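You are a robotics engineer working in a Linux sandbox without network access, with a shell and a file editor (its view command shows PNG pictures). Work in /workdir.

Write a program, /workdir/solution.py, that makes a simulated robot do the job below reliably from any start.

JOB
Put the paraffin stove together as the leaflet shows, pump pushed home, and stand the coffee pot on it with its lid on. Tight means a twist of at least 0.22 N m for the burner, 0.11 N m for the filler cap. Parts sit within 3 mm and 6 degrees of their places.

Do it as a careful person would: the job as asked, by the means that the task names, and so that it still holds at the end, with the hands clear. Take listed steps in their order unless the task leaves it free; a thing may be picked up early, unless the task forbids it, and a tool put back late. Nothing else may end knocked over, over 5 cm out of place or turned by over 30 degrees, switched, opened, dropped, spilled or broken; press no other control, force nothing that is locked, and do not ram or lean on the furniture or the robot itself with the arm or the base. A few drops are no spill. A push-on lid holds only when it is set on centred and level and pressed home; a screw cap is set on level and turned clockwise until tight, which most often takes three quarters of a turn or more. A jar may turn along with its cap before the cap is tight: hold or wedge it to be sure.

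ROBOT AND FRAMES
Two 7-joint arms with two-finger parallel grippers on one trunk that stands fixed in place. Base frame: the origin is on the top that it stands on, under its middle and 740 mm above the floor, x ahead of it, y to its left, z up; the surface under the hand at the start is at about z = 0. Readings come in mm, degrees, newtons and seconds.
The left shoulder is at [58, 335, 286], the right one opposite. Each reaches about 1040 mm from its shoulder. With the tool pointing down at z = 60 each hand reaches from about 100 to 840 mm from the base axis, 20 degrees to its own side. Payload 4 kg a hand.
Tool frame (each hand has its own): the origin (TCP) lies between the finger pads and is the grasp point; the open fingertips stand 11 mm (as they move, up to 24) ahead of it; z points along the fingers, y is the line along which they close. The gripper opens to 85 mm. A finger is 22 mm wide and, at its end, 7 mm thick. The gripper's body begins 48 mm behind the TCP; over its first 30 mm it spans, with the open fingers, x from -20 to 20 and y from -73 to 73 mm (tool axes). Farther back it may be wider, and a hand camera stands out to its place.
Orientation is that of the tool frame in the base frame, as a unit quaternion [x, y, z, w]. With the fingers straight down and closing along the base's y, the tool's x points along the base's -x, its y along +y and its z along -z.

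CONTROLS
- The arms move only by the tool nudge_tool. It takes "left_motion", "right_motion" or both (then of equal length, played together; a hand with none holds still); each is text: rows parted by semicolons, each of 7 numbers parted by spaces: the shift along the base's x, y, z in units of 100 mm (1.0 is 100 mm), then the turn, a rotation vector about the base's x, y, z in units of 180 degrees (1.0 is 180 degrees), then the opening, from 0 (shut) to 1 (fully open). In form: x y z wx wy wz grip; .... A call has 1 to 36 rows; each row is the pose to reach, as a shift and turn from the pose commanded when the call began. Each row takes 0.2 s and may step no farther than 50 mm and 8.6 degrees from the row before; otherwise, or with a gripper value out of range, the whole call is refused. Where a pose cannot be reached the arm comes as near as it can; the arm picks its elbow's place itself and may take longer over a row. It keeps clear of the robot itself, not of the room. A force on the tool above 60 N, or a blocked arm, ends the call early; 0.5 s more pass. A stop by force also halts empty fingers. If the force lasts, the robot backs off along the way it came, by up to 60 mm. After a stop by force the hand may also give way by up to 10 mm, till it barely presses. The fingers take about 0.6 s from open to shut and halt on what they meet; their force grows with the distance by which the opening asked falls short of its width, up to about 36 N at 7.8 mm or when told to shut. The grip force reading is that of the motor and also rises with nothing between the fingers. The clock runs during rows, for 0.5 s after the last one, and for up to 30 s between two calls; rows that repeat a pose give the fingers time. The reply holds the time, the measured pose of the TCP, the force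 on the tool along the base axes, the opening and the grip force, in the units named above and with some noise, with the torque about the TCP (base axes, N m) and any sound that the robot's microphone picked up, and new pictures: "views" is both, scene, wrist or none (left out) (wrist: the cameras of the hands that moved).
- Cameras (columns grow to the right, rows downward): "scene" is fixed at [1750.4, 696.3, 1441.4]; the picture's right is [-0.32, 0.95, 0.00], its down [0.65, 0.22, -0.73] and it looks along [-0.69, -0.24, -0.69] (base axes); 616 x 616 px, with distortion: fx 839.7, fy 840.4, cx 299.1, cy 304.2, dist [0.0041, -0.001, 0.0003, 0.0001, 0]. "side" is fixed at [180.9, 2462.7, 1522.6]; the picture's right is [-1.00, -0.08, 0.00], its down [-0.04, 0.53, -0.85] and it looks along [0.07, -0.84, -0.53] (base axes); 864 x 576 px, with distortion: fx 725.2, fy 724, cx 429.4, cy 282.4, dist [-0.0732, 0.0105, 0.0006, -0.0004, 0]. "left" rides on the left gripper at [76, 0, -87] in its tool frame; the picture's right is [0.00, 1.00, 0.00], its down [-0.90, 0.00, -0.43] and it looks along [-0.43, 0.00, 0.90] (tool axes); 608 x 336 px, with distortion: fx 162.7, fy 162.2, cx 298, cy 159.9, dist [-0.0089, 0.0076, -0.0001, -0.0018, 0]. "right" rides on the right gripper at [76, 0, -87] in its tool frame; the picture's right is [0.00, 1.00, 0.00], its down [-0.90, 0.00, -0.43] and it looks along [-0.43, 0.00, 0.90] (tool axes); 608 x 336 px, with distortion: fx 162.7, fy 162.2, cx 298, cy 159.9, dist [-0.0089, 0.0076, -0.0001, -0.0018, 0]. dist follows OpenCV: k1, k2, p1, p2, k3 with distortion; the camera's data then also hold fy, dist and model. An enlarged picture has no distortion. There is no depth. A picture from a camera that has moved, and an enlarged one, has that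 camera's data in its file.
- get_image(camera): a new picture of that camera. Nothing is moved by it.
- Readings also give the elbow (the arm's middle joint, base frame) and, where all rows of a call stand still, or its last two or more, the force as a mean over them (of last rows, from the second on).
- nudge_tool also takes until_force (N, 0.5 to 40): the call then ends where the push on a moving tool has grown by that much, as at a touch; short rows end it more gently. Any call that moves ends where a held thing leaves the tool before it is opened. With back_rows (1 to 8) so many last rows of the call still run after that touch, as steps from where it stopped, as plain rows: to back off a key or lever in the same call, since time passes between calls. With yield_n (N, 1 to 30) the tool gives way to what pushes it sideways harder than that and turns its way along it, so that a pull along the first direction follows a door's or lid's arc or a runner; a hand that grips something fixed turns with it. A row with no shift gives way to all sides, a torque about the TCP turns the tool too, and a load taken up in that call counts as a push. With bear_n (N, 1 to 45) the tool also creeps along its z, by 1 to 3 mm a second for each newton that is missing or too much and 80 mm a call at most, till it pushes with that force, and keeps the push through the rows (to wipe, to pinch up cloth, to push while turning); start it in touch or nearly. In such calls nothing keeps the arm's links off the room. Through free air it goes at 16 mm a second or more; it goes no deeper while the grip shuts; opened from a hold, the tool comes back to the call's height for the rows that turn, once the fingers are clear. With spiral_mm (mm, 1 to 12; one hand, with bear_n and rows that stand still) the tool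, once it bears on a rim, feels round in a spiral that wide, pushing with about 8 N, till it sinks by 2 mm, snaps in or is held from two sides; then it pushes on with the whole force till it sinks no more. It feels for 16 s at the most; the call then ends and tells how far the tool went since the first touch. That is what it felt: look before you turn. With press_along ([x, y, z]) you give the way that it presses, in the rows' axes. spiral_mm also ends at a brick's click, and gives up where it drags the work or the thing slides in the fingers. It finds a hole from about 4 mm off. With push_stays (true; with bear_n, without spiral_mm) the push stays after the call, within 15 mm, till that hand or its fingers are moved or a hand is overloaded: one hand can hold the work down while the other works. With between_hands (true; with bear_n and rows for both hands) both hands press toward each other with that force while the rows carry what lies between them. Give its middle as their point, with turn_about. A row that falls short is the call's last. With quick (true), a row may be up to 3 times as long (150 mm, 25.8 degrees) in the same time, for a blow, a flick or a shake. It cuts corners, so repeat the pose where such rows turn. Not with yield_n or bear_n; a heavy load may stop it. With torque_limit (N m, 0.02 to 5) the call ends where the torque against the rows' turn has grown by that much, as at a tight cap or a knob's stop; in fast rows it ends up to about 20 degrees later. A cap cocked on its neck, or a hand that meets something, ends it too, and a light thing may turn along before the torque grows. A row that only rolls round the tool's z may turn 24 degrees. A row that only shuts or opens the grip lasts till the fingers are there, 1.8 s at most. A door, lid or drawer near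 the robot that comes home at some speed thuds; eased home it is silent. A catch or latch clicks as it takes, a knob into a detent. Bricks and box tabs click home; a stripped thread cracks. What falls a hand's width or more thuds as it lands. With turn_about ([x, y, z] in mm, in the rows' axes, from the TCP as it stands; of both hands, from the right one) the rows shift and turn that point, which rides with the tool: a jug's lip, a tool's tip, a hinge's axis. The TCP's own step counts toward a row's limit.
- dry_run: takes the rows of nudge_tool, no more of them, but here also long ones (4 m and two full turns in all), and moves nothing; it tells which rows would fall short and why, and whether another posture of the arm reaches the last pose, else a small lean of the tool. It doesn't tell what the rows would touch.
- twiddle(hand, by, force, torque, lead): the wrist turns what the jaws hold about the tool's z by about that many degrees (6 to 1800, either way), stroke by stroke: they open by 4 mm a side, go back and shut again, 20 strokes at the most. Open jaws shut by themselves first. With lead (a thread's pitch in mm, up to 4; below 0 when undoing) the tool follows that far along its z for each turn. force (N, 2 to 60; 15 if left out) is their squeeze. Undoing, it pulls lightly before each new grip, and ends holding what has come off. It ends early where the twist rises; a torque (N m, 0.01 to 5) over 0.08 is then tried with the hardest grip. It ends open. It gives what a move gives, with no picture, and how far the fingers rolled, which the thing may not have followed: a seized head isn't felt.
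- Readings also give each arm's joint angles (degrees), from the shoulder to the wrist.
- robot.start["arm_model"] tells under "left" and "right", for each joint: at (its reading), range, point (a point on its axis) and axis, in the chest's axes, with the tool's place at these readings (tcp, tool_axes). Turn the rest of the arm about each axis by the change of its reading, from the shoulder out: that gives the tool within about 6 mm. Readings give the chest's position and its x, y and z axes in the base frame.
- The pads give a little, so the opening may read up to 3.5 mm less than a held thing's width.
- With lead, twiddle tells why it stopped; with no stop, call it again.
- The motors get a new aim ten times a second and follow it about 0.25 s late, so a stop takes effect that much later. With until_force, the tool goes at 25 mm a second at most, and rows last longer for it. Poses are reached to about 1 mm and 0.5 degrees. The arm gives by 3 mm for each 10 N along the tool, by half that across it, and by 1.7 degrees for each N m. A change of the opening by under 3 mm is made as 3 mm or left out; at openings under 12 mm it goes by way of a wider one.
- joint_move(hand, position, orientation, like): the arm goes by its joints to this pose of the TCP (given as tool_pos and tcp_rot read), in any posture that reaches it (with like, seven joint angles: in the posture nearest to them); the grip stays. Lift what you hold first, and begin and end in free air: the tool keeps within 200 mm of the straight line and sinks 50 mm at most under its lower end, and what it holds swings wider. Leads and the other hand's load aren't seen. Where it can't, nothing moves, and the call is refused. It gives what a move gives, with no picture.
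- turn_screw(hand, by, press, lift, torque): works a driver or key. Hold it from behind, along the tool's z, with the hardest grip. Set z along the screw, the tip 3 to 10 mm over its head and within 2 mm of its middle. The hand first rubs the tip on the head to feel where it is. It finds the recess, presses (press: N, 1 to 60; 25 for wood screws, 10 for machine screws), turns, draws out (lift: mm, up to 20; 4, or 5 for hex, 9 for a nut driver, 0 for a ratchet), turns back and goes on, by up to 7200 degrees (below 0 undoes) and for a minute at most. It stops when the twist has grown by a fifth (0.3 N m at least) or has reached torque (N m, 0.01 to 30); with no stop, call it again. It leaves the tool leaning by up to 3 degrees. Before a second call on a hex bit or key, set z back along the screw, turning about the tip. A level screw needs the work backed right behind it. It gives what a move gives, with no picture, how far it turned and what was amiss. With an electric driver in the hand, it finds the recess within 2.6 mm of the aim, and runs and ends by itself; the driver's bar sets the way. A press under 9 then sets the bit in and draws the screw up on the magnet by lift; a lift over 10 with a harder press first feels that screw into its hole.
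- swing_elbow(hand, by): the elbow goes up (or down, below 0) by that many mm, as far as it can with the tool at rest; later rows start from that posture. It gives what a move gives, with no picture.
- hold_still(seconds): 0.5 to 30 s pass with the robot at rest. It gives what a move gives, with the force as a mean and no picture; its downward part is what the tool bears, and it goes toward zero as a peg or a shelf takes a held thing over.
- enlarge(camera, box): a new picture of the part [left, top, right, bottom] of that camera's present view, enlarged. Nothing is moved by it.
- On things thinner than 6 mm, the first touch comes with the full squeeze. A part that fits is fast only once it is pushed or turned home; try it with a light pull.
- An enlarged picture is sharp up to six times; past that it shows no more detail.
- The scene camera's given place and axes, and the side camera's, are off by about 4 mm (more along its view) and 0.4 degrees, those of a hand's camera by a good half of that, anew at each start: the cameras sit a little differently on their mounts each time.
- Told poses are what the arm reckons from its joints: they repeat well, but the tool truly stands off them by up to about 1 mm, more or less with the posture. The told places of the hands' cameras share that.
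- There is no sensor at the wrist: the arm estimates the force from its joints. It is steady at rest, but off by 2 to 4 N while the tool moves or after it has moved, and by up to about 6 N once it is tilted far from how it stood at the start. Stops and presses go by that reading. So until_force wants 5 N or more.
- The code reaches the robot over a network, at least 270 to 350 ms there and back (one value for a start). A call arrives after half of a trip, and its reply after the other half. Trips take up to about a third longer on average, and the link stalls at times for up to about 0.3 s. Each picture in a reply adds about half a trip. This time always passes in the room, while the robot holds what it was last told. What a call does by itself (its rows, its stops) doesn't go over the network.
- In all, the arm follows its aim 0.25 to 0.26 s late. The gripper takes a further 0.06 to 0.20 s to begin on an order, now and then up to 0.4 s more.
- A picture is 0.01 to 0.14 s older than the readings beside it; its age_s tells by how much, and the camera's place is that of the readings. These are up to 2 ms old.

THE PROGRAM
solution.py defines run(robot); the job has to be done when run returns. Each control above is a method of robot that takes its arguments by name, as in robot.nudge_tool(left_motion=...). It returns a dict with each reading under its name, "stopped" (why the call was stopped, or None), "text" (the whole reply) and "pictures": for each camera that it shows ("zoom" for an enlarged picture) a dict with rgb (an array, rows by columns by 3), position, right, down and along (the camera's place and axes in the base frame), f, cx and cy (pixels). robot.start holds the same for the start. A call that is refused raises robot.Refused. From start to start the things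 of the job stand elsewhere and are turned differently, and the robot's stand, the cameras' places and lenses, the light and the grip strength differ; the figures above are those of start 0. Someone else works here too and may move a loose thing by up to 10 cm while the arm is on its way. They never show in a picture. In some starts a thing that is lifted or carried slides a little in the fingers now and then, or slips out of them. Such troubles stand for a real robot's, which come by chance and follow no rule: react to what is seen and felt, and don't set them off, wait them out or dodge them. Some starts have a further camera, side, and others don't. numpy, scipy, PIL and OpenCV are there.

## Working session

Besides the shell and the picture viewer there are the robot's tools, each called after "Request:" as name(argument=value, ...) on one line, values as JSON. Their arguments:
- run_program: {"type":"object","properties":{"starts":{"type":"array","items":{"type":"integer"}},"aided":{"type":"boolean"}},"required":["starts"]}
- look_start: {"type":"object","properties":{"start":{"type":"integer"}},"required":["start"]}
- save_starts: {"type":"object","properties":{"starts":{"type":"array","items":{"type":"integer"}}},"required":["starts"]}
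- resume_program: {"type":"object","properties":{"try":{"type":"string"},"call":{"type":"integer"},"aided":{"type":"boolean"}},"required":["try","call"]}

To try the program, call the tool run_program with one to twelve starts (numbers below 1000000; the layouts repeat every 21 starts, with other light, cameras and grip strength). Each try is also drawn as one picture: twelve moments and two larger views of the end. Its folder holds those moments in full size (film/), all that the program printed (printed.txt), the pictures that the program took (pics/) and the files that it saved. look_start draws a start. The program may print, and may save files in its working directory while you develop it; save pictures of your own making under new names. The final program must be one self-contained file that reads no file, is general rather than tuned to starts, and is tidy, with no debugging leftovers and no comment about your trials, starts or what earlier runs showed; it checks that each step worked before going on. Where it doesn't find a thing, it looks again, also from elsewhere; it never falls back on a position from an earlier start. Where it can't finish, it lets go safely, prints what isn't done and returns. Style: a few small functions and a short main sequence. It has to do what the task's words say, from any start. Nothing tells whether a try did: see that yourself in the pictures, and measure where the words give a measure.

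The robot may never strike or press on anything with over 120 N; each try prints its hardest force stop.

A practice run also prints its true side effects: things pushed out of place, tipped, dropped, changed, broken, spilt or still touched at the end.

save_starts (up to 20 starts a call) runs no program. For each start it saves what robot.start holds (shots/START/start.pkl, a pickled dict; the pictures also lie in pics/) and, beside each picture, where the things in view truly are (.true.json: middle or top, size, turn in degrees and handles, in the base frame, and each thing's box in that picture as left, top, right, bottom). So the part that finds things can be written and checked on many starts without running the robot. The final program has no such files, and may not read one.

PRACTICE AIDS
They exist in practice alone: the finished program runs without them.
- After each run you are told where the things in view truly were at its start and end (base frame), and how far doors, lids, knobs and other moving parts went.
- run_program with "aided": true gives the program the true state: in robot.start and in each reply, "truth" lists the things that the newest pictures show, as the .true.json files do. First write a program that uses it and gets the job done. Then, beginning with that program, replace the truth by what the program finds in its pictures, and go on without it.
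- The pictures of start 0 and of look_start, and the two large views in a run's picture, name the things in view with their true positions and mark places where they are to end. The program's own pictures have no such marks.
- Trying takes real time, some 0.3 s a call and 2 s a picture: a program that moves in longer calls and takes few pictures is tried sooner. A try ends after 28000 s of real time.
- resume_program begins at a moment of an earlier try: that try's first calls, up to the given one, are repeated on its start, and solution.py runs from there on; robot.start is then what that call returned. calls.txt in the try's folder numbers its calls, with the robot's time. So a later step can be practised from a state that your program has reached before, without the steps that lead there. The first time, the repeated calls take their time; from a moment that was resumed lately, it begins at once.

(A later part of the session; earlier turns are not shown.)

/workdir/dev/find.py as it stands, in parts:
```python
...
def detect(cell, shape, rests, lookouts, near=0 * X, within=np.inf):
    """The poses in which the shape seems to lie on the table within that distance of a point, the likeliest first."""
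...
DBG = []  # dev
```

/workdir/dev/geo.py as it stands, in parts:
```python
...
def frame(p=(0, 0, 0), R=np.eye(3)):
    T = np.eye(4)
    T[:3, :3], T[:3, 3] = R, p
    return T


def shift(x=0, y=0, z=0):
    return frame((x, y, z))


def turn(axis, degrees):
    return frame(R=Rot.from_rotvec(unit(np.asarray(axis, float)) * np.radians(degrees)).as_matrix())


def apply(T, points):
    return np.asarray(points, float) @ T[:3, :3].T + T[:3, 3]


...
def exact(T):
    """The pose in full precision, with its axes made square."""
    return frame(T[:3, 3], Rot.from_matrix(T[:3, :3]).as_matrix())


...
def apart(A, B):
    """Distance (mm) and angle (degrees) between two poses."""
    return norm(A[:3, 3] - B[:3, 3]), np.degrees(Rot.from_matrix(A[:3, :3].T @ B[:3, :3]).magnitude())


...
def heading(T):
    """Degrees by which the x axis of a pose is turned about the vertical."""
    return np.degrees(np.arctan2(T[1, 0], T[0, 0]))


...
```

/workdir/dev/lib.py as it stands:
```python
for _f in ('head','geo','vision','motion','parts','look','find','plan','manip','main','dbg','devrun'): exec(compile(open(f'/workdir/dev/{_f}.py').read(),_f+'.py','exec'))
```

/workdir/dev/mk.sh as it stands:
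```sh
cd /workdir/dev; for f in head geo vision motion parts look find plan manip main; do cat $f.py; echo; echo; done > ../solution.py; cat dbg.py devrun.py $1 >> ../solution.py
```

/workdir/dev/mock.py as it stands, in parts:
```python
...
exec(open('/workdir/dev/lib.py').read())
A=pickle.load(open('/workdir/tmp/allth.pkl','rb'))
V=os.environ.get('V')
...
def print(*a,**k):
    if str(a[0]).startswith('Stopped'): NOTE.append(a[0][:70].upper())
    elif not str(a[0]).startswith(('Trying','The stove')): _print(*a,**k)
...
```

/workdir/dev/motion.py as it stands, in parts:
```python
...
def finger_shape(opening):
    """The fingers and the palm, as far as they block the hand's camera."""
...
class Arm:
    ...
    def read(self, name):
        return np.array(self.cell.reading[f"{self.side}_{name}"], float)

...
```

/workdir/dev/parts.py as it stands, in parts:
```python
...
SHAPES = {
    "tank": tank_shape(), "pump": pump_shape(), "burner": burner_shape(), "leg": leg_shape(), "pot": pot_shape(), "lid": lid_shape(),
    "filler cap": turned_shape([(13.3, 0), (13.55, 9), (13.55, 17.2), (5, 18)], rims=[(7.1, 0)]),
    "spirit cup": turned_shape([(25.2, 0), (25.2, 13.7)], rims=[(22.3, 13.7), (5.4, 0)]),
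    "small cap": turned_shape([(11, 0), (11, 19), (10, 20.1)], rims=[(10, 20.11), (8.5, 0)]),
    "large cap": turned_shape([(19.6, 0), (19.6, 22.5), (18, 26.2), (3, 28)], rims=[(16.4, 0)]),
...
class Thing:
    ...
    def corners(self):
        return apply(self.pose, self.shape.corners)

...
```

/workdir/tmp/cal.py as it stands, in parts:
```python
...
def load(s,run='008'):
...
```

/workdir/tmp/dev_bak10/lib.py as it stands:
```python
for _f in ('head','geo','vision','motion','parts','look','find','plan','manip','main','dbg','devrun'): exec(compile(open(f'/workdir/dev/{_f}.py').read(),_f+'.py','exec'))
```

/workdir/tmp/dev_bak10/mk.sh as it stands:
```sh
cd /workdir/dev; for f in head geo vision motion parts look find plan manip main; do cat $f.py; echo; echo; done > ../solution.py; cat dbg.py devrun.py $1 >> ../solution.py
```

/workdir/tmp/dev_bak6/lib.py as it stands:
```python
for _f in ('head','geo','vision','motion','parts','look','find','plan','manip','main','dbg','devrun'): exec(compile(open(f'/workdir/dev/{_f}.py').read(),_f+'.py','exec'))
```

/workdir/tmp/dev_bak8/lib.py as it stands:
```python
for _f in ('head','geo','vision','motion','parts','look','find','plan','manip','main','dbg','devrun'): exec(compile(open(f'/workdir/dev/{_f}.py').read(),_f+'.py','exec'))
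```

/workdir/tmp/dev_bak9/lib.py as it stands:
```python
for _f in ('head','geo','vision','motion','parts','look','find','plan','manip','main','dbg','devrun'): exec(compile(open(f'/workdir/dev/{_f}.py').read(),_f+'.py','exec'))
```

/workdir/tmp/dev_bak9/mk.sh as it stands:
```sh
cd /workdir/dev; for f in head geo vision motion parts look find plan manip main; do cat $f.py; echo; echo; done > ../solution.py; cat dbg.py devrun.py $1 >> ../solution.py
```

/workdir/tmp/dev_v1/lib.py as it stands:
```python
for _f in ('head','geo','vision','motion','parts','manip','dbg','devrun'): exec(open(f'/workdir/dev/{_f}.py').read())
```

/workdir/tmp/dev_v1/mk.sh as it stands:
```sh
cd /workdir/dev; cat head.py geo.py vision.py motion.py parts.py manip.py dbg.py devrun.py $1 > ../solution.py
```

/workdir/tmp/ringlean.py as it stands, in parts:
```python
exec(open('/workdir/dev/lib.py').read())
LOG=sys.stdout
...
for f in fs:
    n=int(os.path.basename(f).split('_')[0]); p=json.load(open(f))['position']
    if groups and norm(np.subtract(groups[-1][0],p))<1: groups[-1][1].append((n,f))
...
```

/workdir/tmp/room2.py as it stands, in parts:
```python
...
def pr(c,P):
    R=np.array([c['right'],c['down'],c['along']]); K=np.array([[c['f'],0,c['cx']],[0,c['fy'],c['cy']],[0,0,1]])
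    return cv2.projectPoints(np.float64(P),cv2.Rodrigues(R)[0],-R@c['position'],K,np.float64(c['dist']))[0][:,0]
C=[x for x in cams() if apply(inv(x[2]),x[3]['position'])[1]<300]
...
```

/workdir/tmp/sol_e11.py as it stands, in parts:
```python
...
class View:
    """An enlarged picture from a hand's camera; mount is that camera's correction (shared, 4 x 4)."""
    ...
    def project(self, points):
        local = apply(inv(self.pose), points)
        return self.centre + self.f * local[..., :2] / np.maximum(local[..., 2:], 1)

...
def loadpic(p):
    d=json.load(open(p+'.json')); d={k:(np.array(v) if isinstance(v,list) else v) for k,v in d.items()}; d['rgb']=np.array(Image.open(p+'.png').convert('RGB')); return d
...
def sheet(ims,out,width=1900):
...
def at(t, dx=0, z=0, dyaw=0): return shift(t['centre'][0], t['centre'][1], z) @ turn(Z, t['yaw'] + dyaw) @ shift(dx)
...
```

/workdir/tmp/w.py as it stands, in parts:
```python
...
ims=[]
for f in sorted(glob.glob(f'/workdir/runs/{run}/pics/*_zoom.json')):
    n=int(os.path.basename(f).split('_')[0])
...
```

```bash
cd /workdir && sh dev/mk.sh none.py && cp -r dev tmp/dev_bak11 && python3 - <<'E'
import pickle,numpy as np
A=pickle.load(open('tmp/allth.pkl','rb'))
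for k in sorted(A):
    l=A[k].get('stove leaflet'); p=A[k].get('burner peg'); t=A[k].get('stove tank')
    print(k, l and (l['centre'],l['yaw'],l.get('size')), p and (p['centre'],p['yaw']), t['centre'])
E
ls runs | tr '\n' ' '; grep -h "^table" runs/0[23]*/log.txt | wc -l
```

```text
0 ([399.0, -204.0, 133.0], -139.0, [420.0, 193.0, 265.0]) ([382.0, 389.0, 12.0], -135.0) [403.0, 166.0, 52.0]
1 ([665.0, -41.0, 133.0], -89.0, [420.0, 193.0, 265.0]) ([245.0, 345.0, 12.0], -90.0) [234.0, 149.0, 52.0]
2 ([360.0, 670.0, 133.0], 37.0, [420.0, 193.0, 265.0]) ([361.0, 71.0, 12.0], 45.0) [567.0, 167.0, 52.0]
3 ([270.0, 541.0, 133.0], 50.0, [420.0, 193.0, 265.0]) ([290.0, 0.0, 12.0], 45.0) [405.0, 116.0, 52.0]
4 ([284.0, 596.0, 133.0], 46.0, [420.0, 193.0, 265.0]) ([361.0, 71.0, 12.0], 45.0) [509.0, 225.0, 52.0]
5 ([443.0, -227.0, 133.0], -140.0, [420.0, 193.0, 265.0]) ([417.0, 354.0, 12.0], -135.0) [373.0, 171.0, 52.0]
6 ([498.0, -194.0, 133.0], -137.0, [420.0, 193.0, 265.0]) ([417.0, 354.0, 12.0], -135.0) [432.0, 141.0, 52.0]
7 ([684.0, -111.0, 133.0], -90.0, [420.0, 193.0, 265.0]) ([245.0, 245.0, 12.0], -90.0) [376.0, 35.0, 52.0]
8 ([689.0, 107.0, 133.0], -91.0, [420.0, 193.0, 265.0]) ([245.0, 445.0, 12.0], -90.0) [244.0, 237.0, 52.0]
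9 ([684.0, 294.0, 133.0], -1.0, [420.0, 193.0, 265.0]) ([305.0, -105.0, 12.0], 0.0) [447.0, -33.0, 52.0]
10 ([666.0, -79.0, 133.0], -91.0, [420.0, 193.0, 265.0]) ([245.0, 245.0, 12.0], -90.0) [409.0, 107.0, 52.0]
11 ([683.0, -245.0, 133.0], -93.0, [420.0, 193.0, 265.0]) ([245.0, 145.0, 12.0], -90.0) [316.0, 2.0, 52.0]
12 None ([305.0, -105.0, 12.0], 0.0) [464.0, -3.0, 52.0]
13 ([809, 304, 133], -9.0, None) ([405.0, -105.0, 12.0], 0.0) [553.0, -9.0, 52.0]
14 ([591.0, -169.0, 133.0], -89.0, [420.0, 193.0, 265.0]) ([195.0, 295.0, 12.0], -90.0) [299.0, 153.0, 52.0]
15 ([673.0, 119.0, 133.0], -93.0, [420.0, 193.0, 265.0]) ([245.0, 445.0, 12.0], -90.0) [333.0, 310.0, 52.0]
16 ([665.0, -37.0, 133.0], -83.0, [420.0, 193.0, 265.0]) ([245.0, 345.0, 12.0], -90.0) [310.0, 184.0, 52.0]
17 ([618.0, -320.0, 133.0], -91.0, [420.0, 193.0, 265.0]) ([195.0, 95, 12], -90.0) [171.0, -87.0, 52.0]
18 ([336.0, 649.0, 133.0], 50.0, [420.0, 193.0, 265.0]) ([361.0, 71.0, 12.0], 45.0) [348.0, 294.0, 52.0]
19 None ([245.0, 145.0, 12.0], -90.0) [316.0, 2.0, 52.0]
20 ([333.0, 652.0, 133.0], 50.0, [420.0, 193.0, 265.0]) ([361.0, 71.0, 12.0], 45.0) [466.0, 280.0, 52.0]
003_start1 004_start1 005_start1 006_start1 007_start0 007_start12 008_start0 008_start1 008_start12 008_start17 008_start2 008_start3 008_start4 008_start9 009_start3 010_start7 011_start7 012_start7 013_start7 014_start7 015_start7 016_start7 017_start7 018_start7 019_start7 020_start13 020_start17 020_start4 021_start7 022_start17 022_start4 023_start0 023_start10 023_start13 023_start15 023_start17 023_start3 023_start4 023_start5 023_start9 024_start43 024_start49 024_start53 025_start42 025_start44 025_start45 025_start46 025_start47 025_start48 025_start50 025_start64 025_start74 026_start55 026_start66 026_start67 026_start68 026_start69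 026_start70 026_start71 026_start85 026_start95 027_start100 027_start101 027_start102 027_start103 027_start93 027_start94 027_start96 027_start98 027_start99 028_start105 028_start106 028_start107 028_start108 028_start109 028_start110 028_start111 028_start112 028_start118 029_start125 029_start132 029_start133 029_start134 029_start135 029_start136 029_start137 029_start138 029_start139 030_start140 030_start141 030_start144 030_start146 030_start147 030_start149 030_start156 030_start159 030_start160 031_start1 031_start10 031_start3 031_start5 031_start6 031_start7 032_start169 032_start171 032_start173 032_start174 032_start175 032_start177 032_start178 032_start179 032_start180 033_start189 033_start190 033_start191 033_start192 033_start193 033_start194 033_start205 033_start206 033_start208 034_start205 034_start208 034_start210 034_start211 034_start212 034_start215 034_start217 034_start219 89
```

```bash
cd /workdir && for d in runs/02[5-9]_start* runs/03*_start*; do s=${d##*start}; echo "$((s%21)) $d $(grep -m1 '^table' $d/log.txt | sed 's/wall.*//; s/  */ /g') $(grep -m2 votes $d/log.txt | tr '\n' ' ' | sed 's/  */ /g')"; done | sort -n | cut -c1-220
```

```text
0 runs/025_start42 table [377.04 188.25 -0. ] ypr [44.36 0. 0. ] leaflet [ 407.23 -208.36 -0.01] ypr [-139.73 -0. -0. ]   votes [1.24 1.24 0.84 0.64] votes [1.03 0.4 0.35 0.34] 
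0 runs/028_start105 table [370.42 203.83 -0. ] ypr [45.16 -0. 0. ] leaflet [ 407.39 -207.81 -0. ] ypr [-139.76 0. -0. ]   votes [1.5 1.04 0.62 0.52] votes [0.53 0.52 0.39 0.34] 
0 runs/030_start147 table [370.16 192.66 -0. ] ypr [45.21 0. 0.01] leaflet [ 404.58 -211.73 -0.02] ypr [-139.93 -0. -0.01]   votes [1.52 1.14 1.05 0.32] votes [1.04 0.48 0.46 0.3 ] 
0 runs/033_start189 table [369.2 189.24 -0. ] ypr [-134.8 -0. -0. ] leaflet [ 408.2 -208.72 -0.02] ypr [-139.72 -0. -0.01]   votes [1.11 1.11 0.68 0.6 ] votes [1.41 0.49 0.48 0.48] 
0 runs/034_start210 table [368.77 190.71 0. ] ypr [-134.71 0. -0. ] leaflet [ 408.6 -205.79 -0.02] ypr [-139.8 -0. -0. ]   votes [1.55 1.15 0.82 0.36] votes [1.42 0.32 0.32 0.31] 
1 runs/025_start64 table [384.71 196.35 -0. ] ypr [89.98 0. 0. ] leaflet [674.13 -43.41 -0.01] ypr [-88.96 0. -0. ]   votes [1.57 1.35 0.23 0.19] votes [0.83 0.5 0.35 0.35] 
1 runs/026_start85 table [384.15 201.56 0. ] ypr [89.82 -0. -0. ] leaflet [675.44 -40.56 -0. ] ypr [-88.91 0. -0. ]   votes [1.89 1.82 0.51 0.19] votes [0.76 0.34 0.33 0.33] 
1 runs/028_start106 table [381.93 185.54 0. ] ypr [-89.13 0. -0. ] leaflet [676.33 -43.63 -0.03] ypr [-89.05 0. -0.01]   votes [1.05 0.87 0.32 0.22] votes [0.71 0.4 0.39 0.32] 
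1 runs/031_start1 table [370.28 199.9 -0. ] ypr [90.01 -0. 0. ] leaflet [719.37 512.35 0. ] ypr [90.21 -0. 0. ]   votes [1.71 1.23 0.35 0.31] votes [0.35 0.34 0.34 0.33] 
1 runs/032_start169 table [372.46 194.58 0. ] ypr [-90.13 -0. -0. ] leaflet [675.97 -40.37 0. ] ypr [-89.06 0. -0. ]   votes [1.94 1.42 0.38 0.21] votes [1.16 0.5 0.38 0.37] 
1 runs/033_start190 table [369.35 201.48 0. ] ypr [90.06 -0. 0. ] leaflet [675.43 -41.58 -0. ] ypr [-88.98 0. -0. ]   votes [1.6 1.45 0.3 0.26] votes [0.72 0.33 0.33 0.32] 
1 runs/034_start211 table [368.63 189.48 0. ] ypr [90.06 0. 0. ] leaflet [671.92 -39.38 0.01] ypr [-88.56 -0. -0. ]   votes [1.82 1.39 0.33 0.26] votes [0.65 0.41 0.41 0.32] 
2 runs/025_start44 table [388.29 268.71 -0. ] ypr [-135.16 0. 0. ] leaflet [364.66 680.57 0.02] ypr [37.21 -0.01 -0. ]   votes [1.3 0.43 0.42 0.4 ] votes [1.31 0.42 0.33 0.32] 
2 runs/028_start107 table [369.15 256.77 0. ] ypr [45.14 0. 0. ] leaflet [355.94 668.12 0.01] ypr [37.95 0. 0. ]   votes [0.69 0.43 0.36 0.32] votes [1.51 0.27 0.26 0.2 ] 
2 runs/030_start149 table [414.01 224.53 0. ] ypr [45.51 -0. 0. ] leaflet [362.43 663.41 0.02] ypr [37.26 -0. 0. ]   votes [0.56 0.56 0.38 0.38] votes [1.69 0.5 0.48 0.48] 
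2 runs/033_start191 table [369.12 254.75 0. ] ypr [45.15 0. -0. ] leaflet [356.62 673.99 -0.01] ypr [37.13 -0. -0. ]   votes [0.91 0.49 0.41 0.38] votes [1.59 0.41 0.39 0.38] 
2 runs/034_start212 table [433.11 314.58 -0. ] ypr [45.21 -0. 0. ] leaflet [354.08 680.97 0. ] ypr [37.26 -0. -0. ]   votes [0.73 0.65 0.6 0.39] votes [0.83 0.43 0.39 0.31] 
3 runs/025_start45 table [312.1 191.67 -0. ] ypr [44.89 0. -0. ] leaflet [271.7 546.92 -0. ] ypr [49.65 -0. -0. ]   votes [0.9 0.83 0.47 0.45] votes [1.71 0.4 0.36 0.36] 
3 runs/026_start66 table [307.49 191.63 -0. ] ypr [44.92 -0. -0. ] leaflet [271. 543.47 -0. ] ypr [49.85 -0. -0. ]   votes [1.62 0.46 0.42 0.41] votes [1.58 0.55 0.39 0.38] 
3 runs/028_start108 table [307.44 191.88 -0. ] ypr [44.88 0. 0. ] leaflet [275.53 542.8 0. ] ypr [49.77 -0. 0. ]   votes [1.22 0.75 0.45 0.44] votes [1.84 0.39 0.38 0.34] 
3 runs/031_start3 table [307.57 189.06 0. ] ypr [44.81 -0. 0. ] leaflet [268.89 546.68 0.01] ypr [48.49 -0. 0. ]   votes [1.7 0.62 0.36 0.36] votes [1.67 0.38 0.37 0.3 ] 
3 runs/032_start171 table [308.94 194.16 -0. ] ypr [45.22 -0. -0. ] leaflet [270.66 545.46 0. ] ypr [49.51 -0. -0. ]   votes [1.28 0.72 0.71 0.7 ] votes [1.51 0.39 0.3 0.27] 
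3 runs/033_start192 table [300.24 185.26 0. ] ypr [44.86 0. -0. ] leaflet [266.97 543.45 -0.01] ypr [48.92 0. -0. ]   votes [1.5 1.09 0.73 0.41] votes [1.77 0.36 0.34 0.29] 
4 runs/025_start46 table [365.23 260.3 0. ] ypr [45.36 -0. 0. ] leaflet [277.38 594.47 0.02] ypr [45.74 -0. 0. ]   votes [1.07 0.65 0.61 0.41] votes [1.73 0.4 0.33 0.26] 
4 runs/026_start67 table [418.4 318.59 0. ] ypr [44.89 0. 0. ] leaflet [281.52 603.51 0.01] ypr [45.57 0. 0. ]   votes [0.83 0.66 0.62 0.43] votes [1.4 0.42 0.38 0.35] 
4 runs/028_start109 table [372.43 258.5 0. ] ypr [-135.08 0. -0. ] leaflet [287.15 601.43 0.01] ypr [45.19 -0. 0. ]   votes [1.2 1.2 0.36 0.3 ] votes [1.67 0.41 0.39 0.36] 
4 runs/033_start193 table [372.19 263.37 0. ] ypr [45.03 -0. -0. ] leaflet [276.91 593.76 -0. ] ypr [45.82 -0. -0. ]   votes [1.63 0.4 0.36 0.34] votes [1.02 0.37 0.36 0.34] 
5 runs/025_start47 table [402.11 161.12 -0. ] ypr [45.38 0. -0. ] leaflet [ 447.9 -230.65 0.02] ypr [-140. -0. 0.]   votes [1.18 0.85 0.47 0.31] votes [1.96 0.53 0.51 0.49] 
5 runs/026_start68 table [399.65 167.3 0. ] ypr [-134.6 -0. 0. ] leaflet [ 446.85 -228.73 0.01] ypr [-140.06 -0. -0. ]   votes [2. 1.99 0.38 0.3 ] votes [1.11 0.37 0.33 0.29] 
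5 runs/028_start110 table [404.88 164.17 0. ] ypr [45.26 0. -0. ] leaflet [ 448.9 -223.33 0.02] ypr [-140.16 -0. 0. ]   votes [1.68 1.68 0.38 0.32] votes [1.85 0.52 0.5 0.3 ] 
5 runs/031_start5 table [401.62 163.07 -0. ] ypr [44.85 0. 0. ] leaflet [ 447.68 -231.69 0. ] ypr [-140.23 -0.01 -0. ]   votes [1.6 1.24 0.21 0.16] votes [1.14 0.4 0.39 0.34] 
5 runs/032_start173 table [399.89 165.64 0. ] ypr [44.59 0. 0. ] leaflet [ 441.81 -230.69 -0. ] ypr [-140.48 -0. -0. ]   votes [1.69 1.3 0.38 0.36] votes [1.46 0.57 0.44 0.38] 
5 runs/033_start194 table [397.76 159.64 -0. ] ypr [45.15 0. 0. ] leaflet [ 448.71 -222.3 0.01] ypr [-139.74 -0. 0. ]   votes [1.82 1.54 0.42 0.42] votes [0.85 0.52 0.48 0.38] 
5 runs/034_start215 table [404.8 164.9 -0. ] ypr [44.85 0. 0. ] leaflet [ 448.53 -230.89 0. ] ypr [-140.34 -0.01 -0. ]   votes [1.3 1.15 0.21 0.2 ] votes [1.32 0.38 0.35 0.33] 
6 runs/025_start48 table [404.51 166.2 0. ] ypr [45.12 0. -0. ] leaflet [ 501.63 -198.2 0.02] ypr [-135.47 -0. 0. ]   votes [1.82 1.57 0.43 0.35] votes [0.71 0.49 0.42 0.4 ] 
6 runs/026_start69 table [406.63 163.89 -0. ] ypr [45.11 -0. 0. ] leaflet [ 502.07 -199.45 -0.01] ypr [-135.31 0. -0. ]   votes [1.87 1.19 0.52 0.31] votes [1.24 0.48 0.44 0.3 ] 
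6 runs/028_start111 table [411.2 175.64 -0. ] ypr [45.02 -0. 0. ] leaflet [ 503.44 -200.44 -0.03] ypr [-137.32 0. -0. ]   votes [1.42 1.38 0.49 0.39] votes [0.99 0.52 0.52 0.46] 
6 runs/029_start132 table [394.03 183.06 0. ] ypr [44.9 -0. 0. ] leaflet [ 495.86 -207.33 -0. ] ypr [-136.55 0. -0. ]   votes [1.77 1.53 0.78 0.26] votes [0.82 0.39 0.36 0.31] 
6 runs/031_start6 table [392.07 176.82 0. ] ypr [45.07 -0. -0. ] leaflet [ 504.25 -197.07 0. ] ypr [-136.32 0. -0. ]   votes [2.12 1.72 0.4 0.38] votes [0.65 0.54 0.47 0.4 ] 
6 runs/032_start174 table [403.72 165.49 0. ] ypr [44.84 0. -0. ] leaflet [ 497.8 -190.64 0. ] ypr [-136.53 -0. 0. ]   votes [2.12 1.62 0.43 0.43] votes [1.2 0.44 0.35 0.32] 
7 runs/026_start70 table [369.36 98.67 0. ] ypr [-90.16 0. -0. ] leaflet [ 693.54 -110.24 -0.02] ypr [-89.9 0. -0. ]   votes [1.08 0.76 0.33 0.29] votes [1.13 0.34 0.34 0.33] 
7 runs/028_start112 table [369.42 99.83 0. ] ypr [90.03 0. 0. ] leaflet [ 687.63 -107.86 -0. ] ypr [-89.99 -0. -0. ]   votes [1.4 1.14 0.35 0.24] votes [0.76 0.41 0.34 0.33] 
7 runs/029_start133 table [372.82 96.43 -0. ] ypr [-90.11 -0. 0. ] leaflet [ 694.29 -112.17 0.01] ypr [-90.31 0. 0. ]   votes [1.32 1.32 0.37 0.25] votes [1.04 0.44 0.44 0.34] 
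7 runs/031_start7 table [371.3 104.44 -0. ] ypr [90.22 -0. 0. ] leaflet [ 690.52 -107.17 -0.02] ypr [-89.94 0. -0. ]   votes [1.25 0.6 0.3 0.29] votes [0.78 0.38 0.35 0.33] 
7 runs/032_start175 table [366.07 95.06 0. ] ypr [90.18 0. 0. ] leaflet [ 691.04 -109.56 -0. ] ypr [-90.26 -0. -0. ]   votes [1.07 0.92 0.25 0.21] votes [1.19 0.38 0.3 0.3 ] 
7 runs/034_start217 table [371.53 101.77 -0. ] ypr [-90.24 0. -0. ] leaflet [ 690.25 -112.58 -0.01] ypr [-90.18 0. -0. ]   votes [1.36 0.51 0.36 0.33] votes [0.68 0.38 0.33 0.31] 
8 runs/025_start50 table [370.83 303.15 -0. ] ypr [-90.27 -0. 0. ] leaflet [700.01 112.17 0. ] ypr [-90.94 0. -0. ]   votes [1.33 1.3 0.34 0.28] votes [0.64 0.39 0.38 0.35] 
8 runs/026_start71 table [367.96 305.79 -0. ] ypr [89.85 -0. 0. ] leaflet [691.73 108.18 -0.01] ypr [-90.01 0. -0. ]   votes [1.07 0.81 0.36 0.35] votes [0.62 0.36 0.32 0.31] 
8 runs/029_start134 table [368.82 302.88 -0. ] ypr [89.99 -0. -0. ] leaflet [695.5 109.67 -0. ] ypr [-90.66 0. -0. ]   votes [1.24 1.14 0.33 0.33] votes [0.63 0.31 0.29 0.28] 
9 runs/027_start93 table [455.86 22.94 -0. ] ypr [-0.54 0. 0. ] leaflet [685.55 300.06 -0. ] ypr [-1.43 0. 0. ]   votes [0.67 0.58 0.52 0.47] votes [1.3 0.29 0.24 0.23] 
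9 runs/029_start135 table [564.9 20.25 -0. ] ypr [ 0.19 -0. -0. ] leaflet [679.67 291.14 0. ] ypr [-1.55 -0. 0. ]   votes [0.84 0.56 0.39 0.39] votes [1.61 0.39 0.29 0.28] 
9 runs/030_start156 table [560.58 16.04 -0. ] ypr [-0.84 0. 0. ] leaflet [685.25 302.1 -0.01] ypr [-1.41 0. -0. ]   votes [0.92 0.67 0.62 0.34] votes [1.36 0.46 0.33 0.28] 
9 runs/032_start177 table [458.4 20.69 -0. ] ypr [-0.46 0. -0. ] leaflet [698.12 306.8 -0.01] ypr [-1.48 0. -0. ]   votes [0.76 0.37 0.37 0.34] votes [0.99 0.38 0.35 0.29] 
9 runs/034_start219 table [459.47 13.89 -0. ] ypr [179.12 -0. 0. ] leaflet [682.3 301.86 -0.01] ypr [-1.81 0. -0. ]   votes [0.57 0.53 0.37 0.36] votes [1.23 0.3 0.23 0.21] 
10 runs/027_start94 table [388.16 101.01 0. ] ypr [89.97 0. -0. ] leaflet [672.76 -79.21 0.01] ypr [-90.89 0. 0. ]   votes [1.41 1.39 0.41 0.32] votes [0.62 0.37 0.34 0.33] 
10 runs/029_start136 table [387.92 99.85 -0. ] ypr [-90.44 -0. 0. ] leaflet [678.7 -75.65 0. ] ypr [-91.04 0. -0. ]   votes [2. 1.27 0.31 0.26] votes [0.64 0.41 0.4 0.31] 
10 runs/031_start10 table [379.26 97.7 -0. ] ypr [-88.82 0. -0. ] leaflet [675.81 -77.36 -0.02] ypr [-90.61 0. -0. ]   votes [1.53 1.52 0.29 0.28] votes [1.1 0.42 0.41 0.34] 
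10 runs/032_start178 table [376.94 100.17 -0. ] ypr [-90.09 0. -0. ] leaflet [671.13 -79. -0. ] ypr [-90.98 0. -0. ]   votes [1.97 1.52 0.4 0.4 ] votes [0.72 0.39 0.37 0.36] 
11 runs/025_start74 table [364.9 0.43 -0. ] ypr [-90.43 -0. -0. ] leaflet [711.71 298.12 -0.03] ypr [89.89 0. 0. ]   votes [1.29 1.28 0.21 0.21] votes [0.75 0.41 0.33 0.31] 
11 runs/026_start95 table [369.6 -7.93 0. ] ypr [89.84 -0. -0. ] leaflet [ 693.59 -244.5 -0.01] ypr [-93.13 0. -0. ]   votes [1.5 1.5 0.19 0.16] votes [0.96 0.4 0.39 0.31] 
11 runs/029_start137 table [367.98 -0.85 0. ] ypr [-90.09 -0. 0. ] leaflet [717.88 281.18 -0.02] ypr [90.1 0. -0. ]   votes [1.54 1.54 0.19 0.15] votes [0.7 0.57 0.31 0.3 ] 
11 runs/032_start179 table [367.47 0.23 -0. ] ypr [-89.9 0. -0. ] leaflet [ 689.85 -246.87 -0.02] ypr [-93.27 0. -0. ]   votes [1.45 1.34 0.15 0.15] votes [1.08 0.44 0.32 0.32] 
12 runs/027_start96 table [703.92 18.65 0. ] ypr [-0.28 -0. 0. ] leaflet [723.1 333.31 0. ] ypr [-2.39 -0. 0. ]   votes [0.49 0.42 0.42 0.4 ] votes [0.98 0.33 0.29 0.28] 
12 runs/029_start138 table [590.79 15.96 0. ] ypr [ 0.06 -0. 0. ] leaflet [709.07 327.71 0.01] ypr [-2.73 -0. 0. ]   votes [0.65 0.63 0.36 0.34] votes [1.31 0.29 0.29 0.28] 
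12 runs/030_start159 table [448.04 18.29 -0. ] ypr [179.83 -0. -0. ] leaflet [711.58 337.1 0. ] ypr [-3.98 -0. 0. ]   votes [0.65 0.61 0.46 0.32] votes [1.12 0.36 0.36 0.34] 
12 runs/032_start180 table [486.41 19.59 0. ] ypr [-0.28 0. 0. ] leaflet [709.31 333.8 0. ] ypr [-3.19 -0. 0. ]   votes [0.58 0.56 0.35 0.25] votes [1.38 0.65 0.55 0.39] 
13 runs/026_start55 table [551.1 21.58 0. ] ypr [0.22 0. 0. ] leaflet [810.42 313.84 -0. ] ypr [-9.29 -0. -0. ]   votes [1.2 0.84 0.47 0.42] votes [0.96 0.31 0.29 0.25] 
13 runs/028_start118 table [579. 19.54 -0. ] ypr [-0.04 0. 0. ] leaflet [811.47 311.98 0. ] ypr [-9.94 0. 0. ]   votes [1.13 0.81 0.49 0.37] votes [1.3 0.35 0.35 0.34] 
13 runs/029_start139 table [599.21 23.09 -0. ] ypr [-179.33 0. -0. ] leaflet [804.7 313.49 0.01] ypr [-9.37 -0. 0. ]   votes [0.67 0.42 0.4 0.34] votes [0.42 0.29 0.29 0.26] 
13 runs/030_start160 table [748.6 25.21 -0. ] ypr [0.3 0. 0. ] leaflet [815.13 310.09 0. ] ypr [-9.58 0. -0. ]   votes [0.6 0.44 0.44 0.28] votes [0.37 0.35 0.31 0.26] 
14 runs/027_start98 table [339.01 147.17 -0. ] ypr [-89.78 -0. 0. ] leaflet [ 603.23 -185.66 0. ] ypr [-89.39 -0. -0. ]   votes [1.34 1.21 0.8 0.45] votes [0.6 0.38 0.37 0.34] 
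14 runs/030_start140 table [323.77 151.49 -0. ] ypr [90.04 0. -0. ] leaflet [ 602.94 -180.21 0. ] ypr [-89.38 0. -0. ]   votes [1.47 1.35 0.48 0.17] votes [0.6 0.39 0.39 0.34] 
15 runs/027_start99 table [387.89 303.3 0. ] ypr [-90.11 0. 0. ] leaflet [683.25 121.17 0. ] ypr [-92.68 0. -0. ]   votes [1.64 1.24 0.29 0.26] votes [0.69 0.34 0.34 0.33] 
15 runs/030_start141 table [369.56 299.42 -0. ] ypr [90.16 0. 0. ] leaflet [680.66 120.77 -0. ] ypr [-92.46 -0. -0. ]   votes [1.86 1.66 0.34 0.25] votes [0.69 0.41 0.4 0.39] 
16 runs/027_start100 table [371.74 207.86 0. ] ypr [89.79 0. -0. ] leaflet [674.09 -32.81 0.01] ypr [-83.15 0. -0. ]   votes [1.76 1.74 0.2 0.17] votes [0.4 0.33 0.33 0.33] 
16 runs/033_start205 table [370.66 203.55 -0. ] ypr [89.89 0. 0. ] leaflet [676.63 -33.91 -0.01] ypr [-82.44 0. -0. ]   votes [1.92 1.71 0.35 0.13] votes [0.63 0.48 0.36 0.33] 
16 runs/034_start205 table [371.02 203.46 -0. ] ypr [89.93 0. 0. ] leaflet [34.53 -6.07 0.01] ypr [-89.66 -0. -0. ]   votes [1.93 1.75 0.38 0.11] votes [0.43 0.33 0.32 0.32] 
17 runs/027_start101 table [323.02 -44.1 -0. ] ypr [90.16 0. 0. ] leaflet [ 624.74 -314.65 -0. ] ypr [-91.22 -0. -0. ]   votes [1.44 1.09 0.41 0.35] votes [1.2 0.34 0.33 0.33] 
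17 runs/033_start206 table [321.68 -45.96 -0. ] ypr [-89.66 -0. -0. ] leaflet [ 627.89 -318.94 -0. ] ypr [-91.62 -0. -0. ]   votes [1.78 1.34 0.43 0.32] votes [0.72 0.38 0.34 0.33] 
18 runs/027_start102 table [376.49 260.83 -0. ] ypr [-135.1 -0. -0. ] leaflet [338.59 653.72 -0. ] ypr [49.61 -0. -0. ]   votes [0.53 0.52 0.37 0.36] votes [1.45 0.43 0.4 0.32] 
18 runs/030_start144 table [369.47 255.37 0. ] ypr [45.34 -0. 0. ] leaflet [328.56 651.27 0.01] ypr [50.2 -0. 0. ]   votes [0.86 0.85 0.34 0.26] votes [1.63 0.4 0.4 0.32] 
19 runs/027_start103 table [372.41 3.78 -0. ] ypr [89.85 -0. -0. ] leaflet [720.63 264.05 0.02] ypr [89.88 -0. 0. ]   votes [1.04 1.04 0.22 0.19] votes [0.41 0.4 0.35 0.29] 
19 runs/033_start208 table [369.98 1.77 0. ] ypr [-90.01 0. -0. ] leaflet [721.16 274.34 0.01] ypr [89.44 -0. -0. ]   votes [1.54 1.53 0.3 0.28] votes [0.66 0.43 0.4 0.4 ] 
19 runs/034_start208 table [369.7 2.2 -0. ] ypr [-90.05 0. -0. ] leaflet [716.87 271.88 0.01] ypr [91. -0. 0.]   votes [1.52 1.51 0.31 0.29] votes [0.66 0.36 0.35 0.33] 
20 runs/029_start125 table [376.1 265.98 0. ] ypr [-135.03 0. -0. ] leaflet [328.76 660.02 0.01] ypr [49.83 -0. 0. ]   votes [1. 0.92 0.64 0.37] votes [1.14 0.35 0.32 0.29] 
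20 runs/030_start146 table [431.17 317.4 -0. ] ypr [45.03 -0. -0. ] leaflet [327.19 656.12 0. ] ypr [49.79 -0. -0. ]   votes [0.78 0.43 0.43 0.42] votes [0.98 0.42 0.39 0.35] 
```

```bash
cd /workdir && cat > tmp/looks.py <<'E'
exec(open('/workdir/dev/lib.py').read())
def lookout_files(run, first=0):
    fs=sorted(glob.glob(f'/workdir/runs/{run}/pics/*_zoom.json'),key=lambda f:int(os.path.basename(f).split('_')[0]))
    groups=[]
    for f in fs[:90]:
        p=json.load(open(f))['position']
        if groups and norm(np.subtract(groups[-1][0],p))<1: groups[-1][1].append(f[:-5])
        else: groups.append((p,[f[:-5]]))
    G=[]
    for g in groups:
        if len(g[1])<3: break
        G.append(g[1])
    return G[:6]
ALLTH=pickle.load(open('/workdir/tmp/allth.pkl','rb'))
def true_leaflet(run):
    k=int(run.split('start')[1])%21
    if k==12: return shift(711,333)@turn(Z,-3)
    if k==19: return shift(692,-246)@turn(Z,-93)
    l=ALLTH[k]['stove leaflet']; return at(l,0)@shift(0,0)@turn(Z,0)@shift(0,8)
E
cat > tmp/l1.py <<'E'
exec(open('/workdir/tmp/looks.py').read())
ims=[]
for run in sys.argv[1:]:
    G=lookout_files(run); print(run,[len(g) for g in G])
    for g in G:
        v=View(loadpic(g[0]),np.eye(4)); im=np.ascontiguousarray(v.rgb[:,:,::-1])
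        P=v.project(apply(true_leaflet(run),SHAPES['leaflet'].corners[:4]))
        for p in P: cv2.circle(im,tuple(np.int32(p.clip(-999,9999))),3,(0,0,255),1)
        ims.append(im[::-1,::-1])
sheet(ims,'tmp/m.png',1900)
E
python3 tmp/l1.py 034_start208 034_start205
```

```text
034_start208 [5, 7, 8, 5, 7, 7]
034_start205 [5, 7, 7, 5, 7, 7]
```

View /workdir/tmp/m.png

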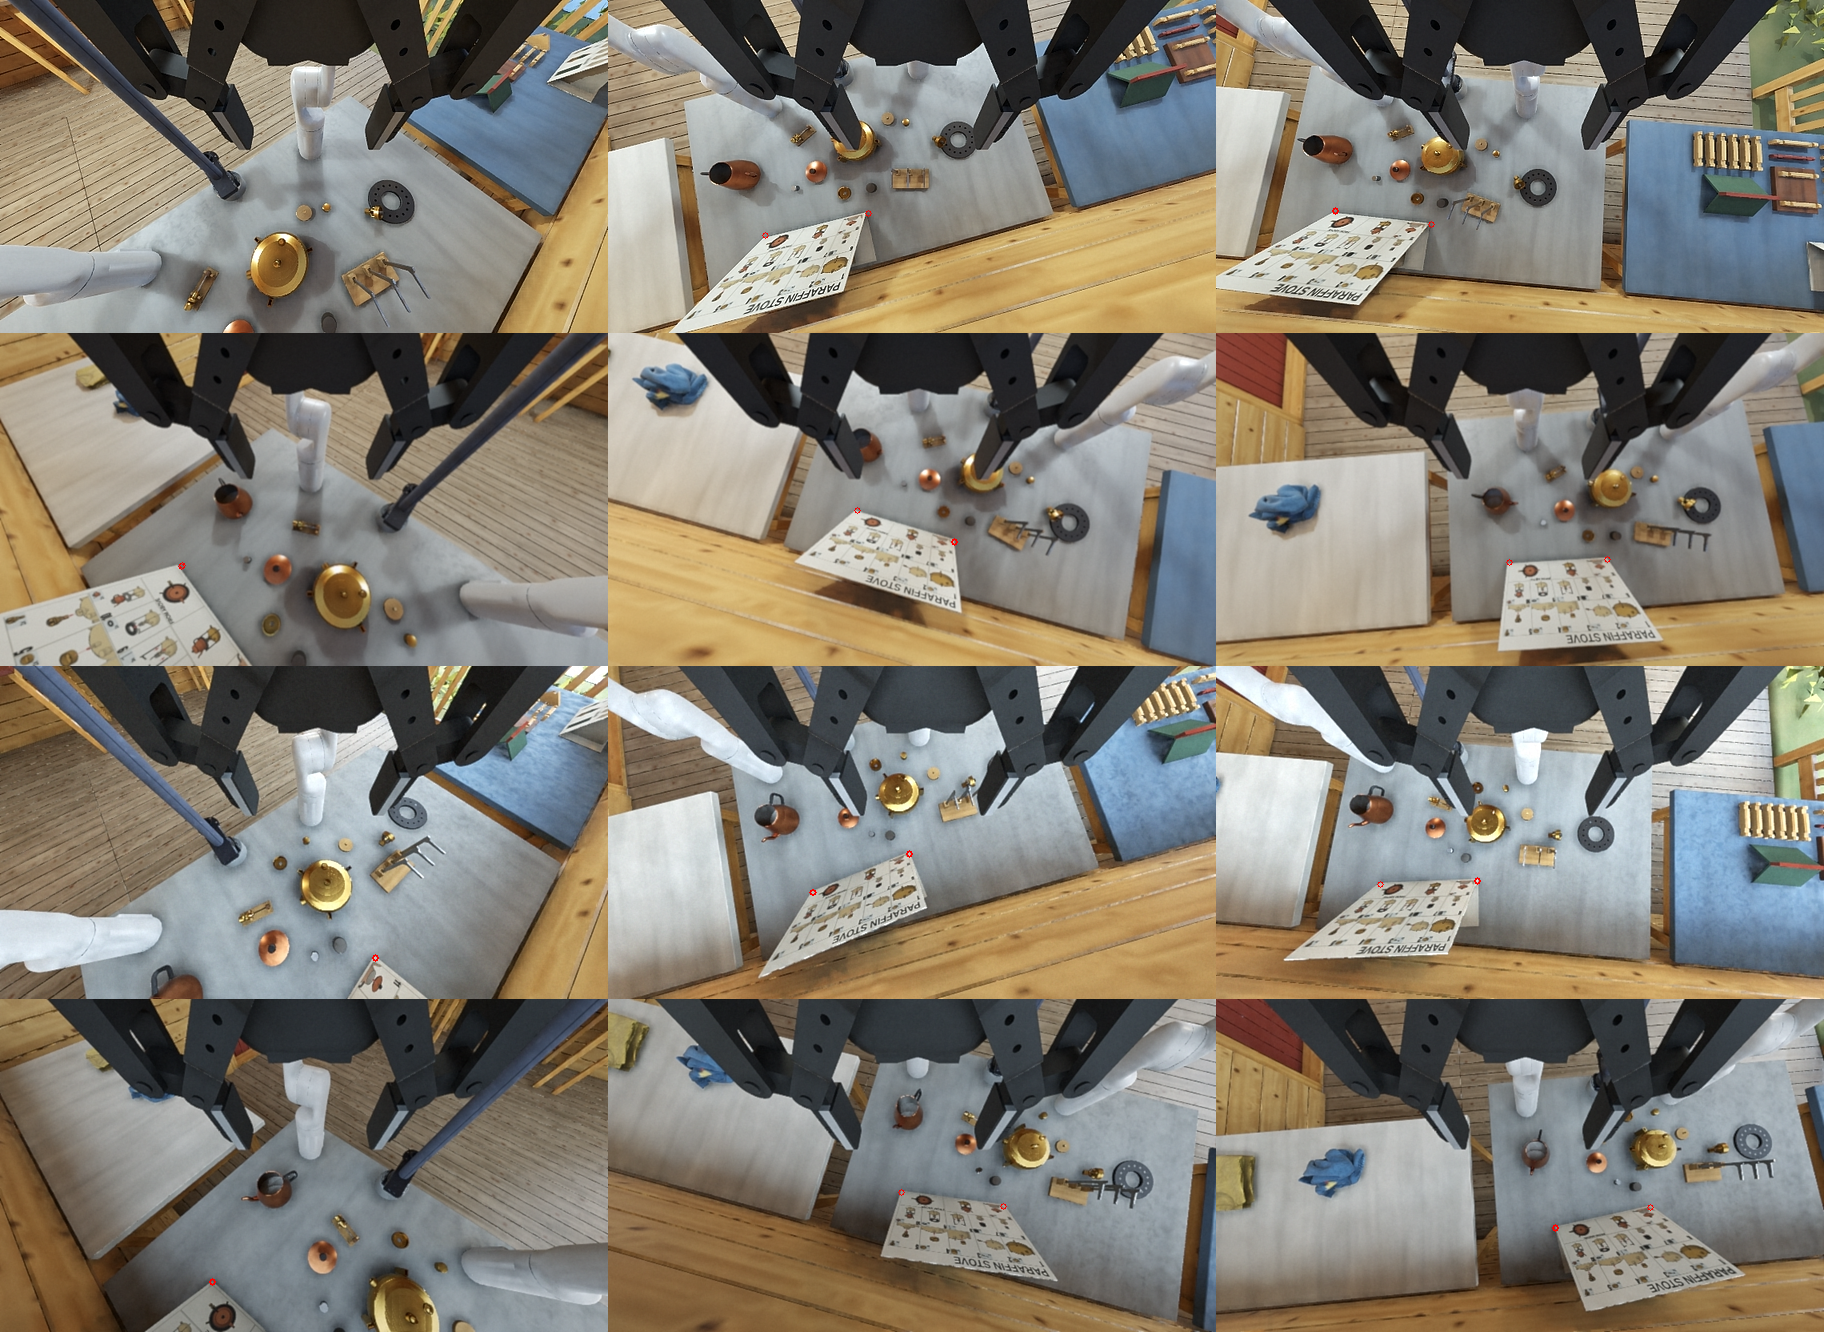

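```bash
cd /workdir && cat > tmp/l2.py <<'E'
exec(open('/workdir/tmp/looks.py').read())
class C: pass
LOG=open('/dev/null','w')
runs=sorted(os.path.basename(d) for d in glob.glob('/workdir/runs/0[23]*_start*') if int(os.path.basename(d)[:3])>=25)
part=int(sys.argv[1]); runs=[r for r in runs if int(r.split('start')[1])%21 in eval(sys.argv[2])][part::2]
def mk(f):
    v=View(loadpic(f),np.eye(4))
    cam=frame((76,0,-87),np.c_[[0,1,0],[-0.9,0,-0.43],[-0.43,0,0.9]]); cam=exact(cam)
    tool=v.told@inv(cam); fs=finger_shape(85)
    v.blockers.append((fs,tool)); v.overlooked+=[apply(tool,p) for p in fs.pieces]
    return v
for run in runs:
    G=lookout_files(run); V=[mk(g[0]) for g in G]
    cell=C(); cell.things=[]; cell.table=None; t=time.time()
    T=detect(cell,SHAPES['table'],[np.eye(4)],[V]); ts=[round(f.score,2) for f in DBG]
    cell.table=T[0] if T else DBG[0].pose
    P=detect(cell,SHAPES['leaflet'],[np.eye(4)],[V]); L=true_leaflet(run)
    print(int(run.split('start')[1])%21,run,len(V),'table',cell.table[:2,3].round(),round(heading(cell.table)%180,1),ts,'leaf',[(round(f.score,2),round(apart(f.pose,L)[0]),round(apart(f.pose,L)[1])) for f in DBG],round(time.time()-t),flush=True)
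E
(OMP_NUM_THREADS=1 timeout 550 python3 tmp/l2.py 0 "(19,16,11,13,1,12,2,0)" > tmp/o0.txt 2>&1 & OMP_NUM_THREADS=1 timeout 550 python3 tmp/l2.py 1 "(19,16,11,13,1,12,2,0)" > tmp/o1.txt 2>&1; wait); cat tmp/o0.txt tmp/o1.txt | sed 's/np.float64//g' | sort -n
```

```text
0 025_start42 6 table [370. 198.] 45.2 [(0.47), (0.47), (0.47)] leaf [((0.58), 2, 1), ((0.47), 5, 0), ((0.41), 58, 1)] 11
0 028_start105 6 table [370. 200.] 45.2 [(0.42), (0.42), (0.42)] leaf [((0.55), 4, 1), ((0.4), 58, 1), ((0.4), 64, 0)] 10
0 030_start147 6 table [368. 196.] 45.0 [(0.47), (0.47), (0.41)] leaf [((0.51), 3, 0), ((0.37), 42, 0), ((0.36), 58, 0)] 9
0 033_start189 6 table [374. 199.] 44.8 [(0.47), (0.47), (0.47)] leaf [((0.6), 4, 1), ((0.44), 57, 1), ((0.45), 39, 1)] 9
0 034_start210 6 table [374. 201.] 45.1 [(0.49), (0.49), (0.42)] leaf [((0.49), 5, 1), ((0.33), 28, 1), ((0.49), 5, 1)] 9
1 025_start64 6 table [370. 196.] 90.2 [(0.42), (0.49), (0.42)] leaf [((0.62), 3, 0), ((0.33), 465, 180), ((0.33), 548, 180)] 9
1 026_start85 6 table [370. 200.] 90.0 [(0.53), (0.54), (0.44)] leaf [((0.54), 1, 0), ((0.4), 483, 179), ((0.42), 530, 179)] 9
1 028_start106 6 table [373. 199.] 90.0 [(0.36), (0.35), (0.36)] leaf [((0.49), 4, 1), ((0.35), 518, 180), ((0.34), 565, 178)] 9
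1 031_start1 6 table [369. 201.] 89.9 [(0.51), (0.51), (0.46)] leaf [((0.55), 2, 1), ((0.4), 508, 179), ((0.39), 590, 179)] 11
1 032_start169 6 table [373. 199.] 89.9 [(0.47), (0.4), (0.47)] leaf [((0.54), 4, 0), ((0.44), 311, 178), ((0.44), 277, 178)] 9
1 033_start190 6 table [368. 202.] 90.3 [(0.48), (0.48), (0.44)] leaf [((0.51), 4, 0), ((0.52), 4, 1), ((0.34), 589, 179)] 10
1 034_start211 6 table [372. 198.] 89.5 [(0.38), (0.37), (0.28)] leaf [((0.46), 1, 1), ((0.31), 570, 178), ((0.33), 535, 178)] 9
2 025_start44 6 table [379. 261.] 44.8 [(0.48), (0.51), (0.51)] leaf [((0.6), 10, 1), ((0.6), 11, 1), ((0.32), 981, 8)] 9
2 028_start107 6 table [439. 326.] 45.1 [(0.44), (0.44), (0.46)] leaf [((0.69), 6, 0), ((0.69), 6, 0), ((0.32), 898, 8)] 11
2 030_start149 6 table [378. 260.] 45.0 [(0.49), (0.49), (0.43)] leaf [((0.59), 11, 0), ((0.59), 11, 0), ((0.33), 980, 8)] 9
2 033_start191 6 table [372. 259.] 45.1 [(0.51), (0.52), (0.47)] leaf [((0.65), 7, 0), ((0.65), 7, 0), ((0.32), 884, 8)] 11
2 034_start212 6 table [377. 263.] 44.9 [(0.49), (0.37), (0.4)] leaf [((0.52), 4, 0), ((0.31), 964, 8), ((0.3), 886, 8)] 9
11 025_start74 6 table [366.   2.] 89.5 [(0.45), (0.45), (0.46)] leaf [((0.5), 3, 1), ((0.42), 572, 177), ((0.38), 583, 177)] 9
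11 026_start95 6 table [373.  -5.] 90.1 [(0.46), (0.46), (0.45)] leaf [((0.53), 6, 1), ((0.38), 557, 177), ((0.38), 545, 177)] 9
11 029_start137 6 table [367.  -0.] 90.0 [(0.56), (0.56), (0.4)] leaf [((0.52), 2, 0), ((0.39), 589, 177), ((0.3), 558, 176)] 10
11 032_start179 6 table [368.  -1.] 90.1 [(0.55), (0.55), (0.4)] leaf [((0.57), 3, 1), ((0.42), 560, 177), ((0.42), 586, 177)] 9
12 027_start96 6 table [458.  22.] 179.9 [(0.43), (0.39), (0.39)] leaf [((0.57), 5, 0), ((0.57), 5, 0), ((0.32), 765, 3)] 8
12 029_start138 6 table [443.  19.] 0.1 [(0.4), (0.42), (0.34)] leaf [((0.66), 6, 0), ((0.63), 5, 0), ((0.33), 742, 3)] 9
12 030_start159 6 table [449.  20.] 180.0 [(0.47), (0.42), (0.43)] leaf [((0.62), 4, 0), ((0.61), 3, 1), ((0.31), 727, 3)] 9
12 032_start180 6 table [448.  23.] 0.2 [(0.38), (0.43), (0.34)] leaf [((0.6), 2, 0), ((0.54), 8, 2), ((0.27), 725, 3)] 9
13 026_start55 6 table [550.  22.] 0.2 [(0.53), (0.54), (0.38)] leaf [((0.65), 1, 0), ((0.64), 1, 0), ((0.33), 751, 9)] 8
13 028_start118 6 table [551.  19.] 0.0 [(0.59), (0.56), (0.42)] leaf [((0.61), 1, 1), ((0.61), 3, 0), ((0.35), 758, 9)] 10
13 029_start139 6 table [550.  23.] 0.1 [(0.5), (0.48), (0.36)] leaf [((0.54), 3, 1), ((0.53), 3, 1), ((0.32), 749, 9)] 8
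13 030_start160 6 table [545.  27.] 0.1 [(0.47), (0.48), (0.46)] leaf [((0.51), 2, 1), ((0.27), 747, 9), ((0.27), 732, 9)] 8
16 027_start100 6 table [372. 206.] 89.9 [(0.49), (0.49), (0.48)] leaf [((0.53), 2, 1), ((0.53), 4, 0), ((0.34), 497, 173)] 9
16 033_start205 6 table [372. 202.] 90.2 [(0.56), (0.56), (0.56)] leaf [((0.53), 2, 1), ((0.54), 4, 0), ((0.3), 523, 172)] 10
16 034_start205 6 table [372. 202.] 90.2 [(0.56), (0.56), (0.56)] leaf [((0.54), 4, 0), ((0.52), 2, 1), ((0.42), 262, 173)] 10
19 027_start103 6 table [372.   4.] 89.9 [(0.5), (0.5), (0.5)] leaf [((0.5), 12, 1), ((0.35), 617, 177), ((0.35), 559, 177)] 9
19 033_start208 6 table [368.   0.] 89.9 [(0.56), (0.56), (0.54)] leaf [((0.54), 7, 1), ((0.43), 577, 177), ((0.43), 535, 177)] 10
19 034_start208 6 table [368.   0.] 89.8 [(0.55), (0.55), (0.56)] leaf [((0.55), 8, 2), ((0.44), 549, 177), ((0.43), 595, 177)] 9
```

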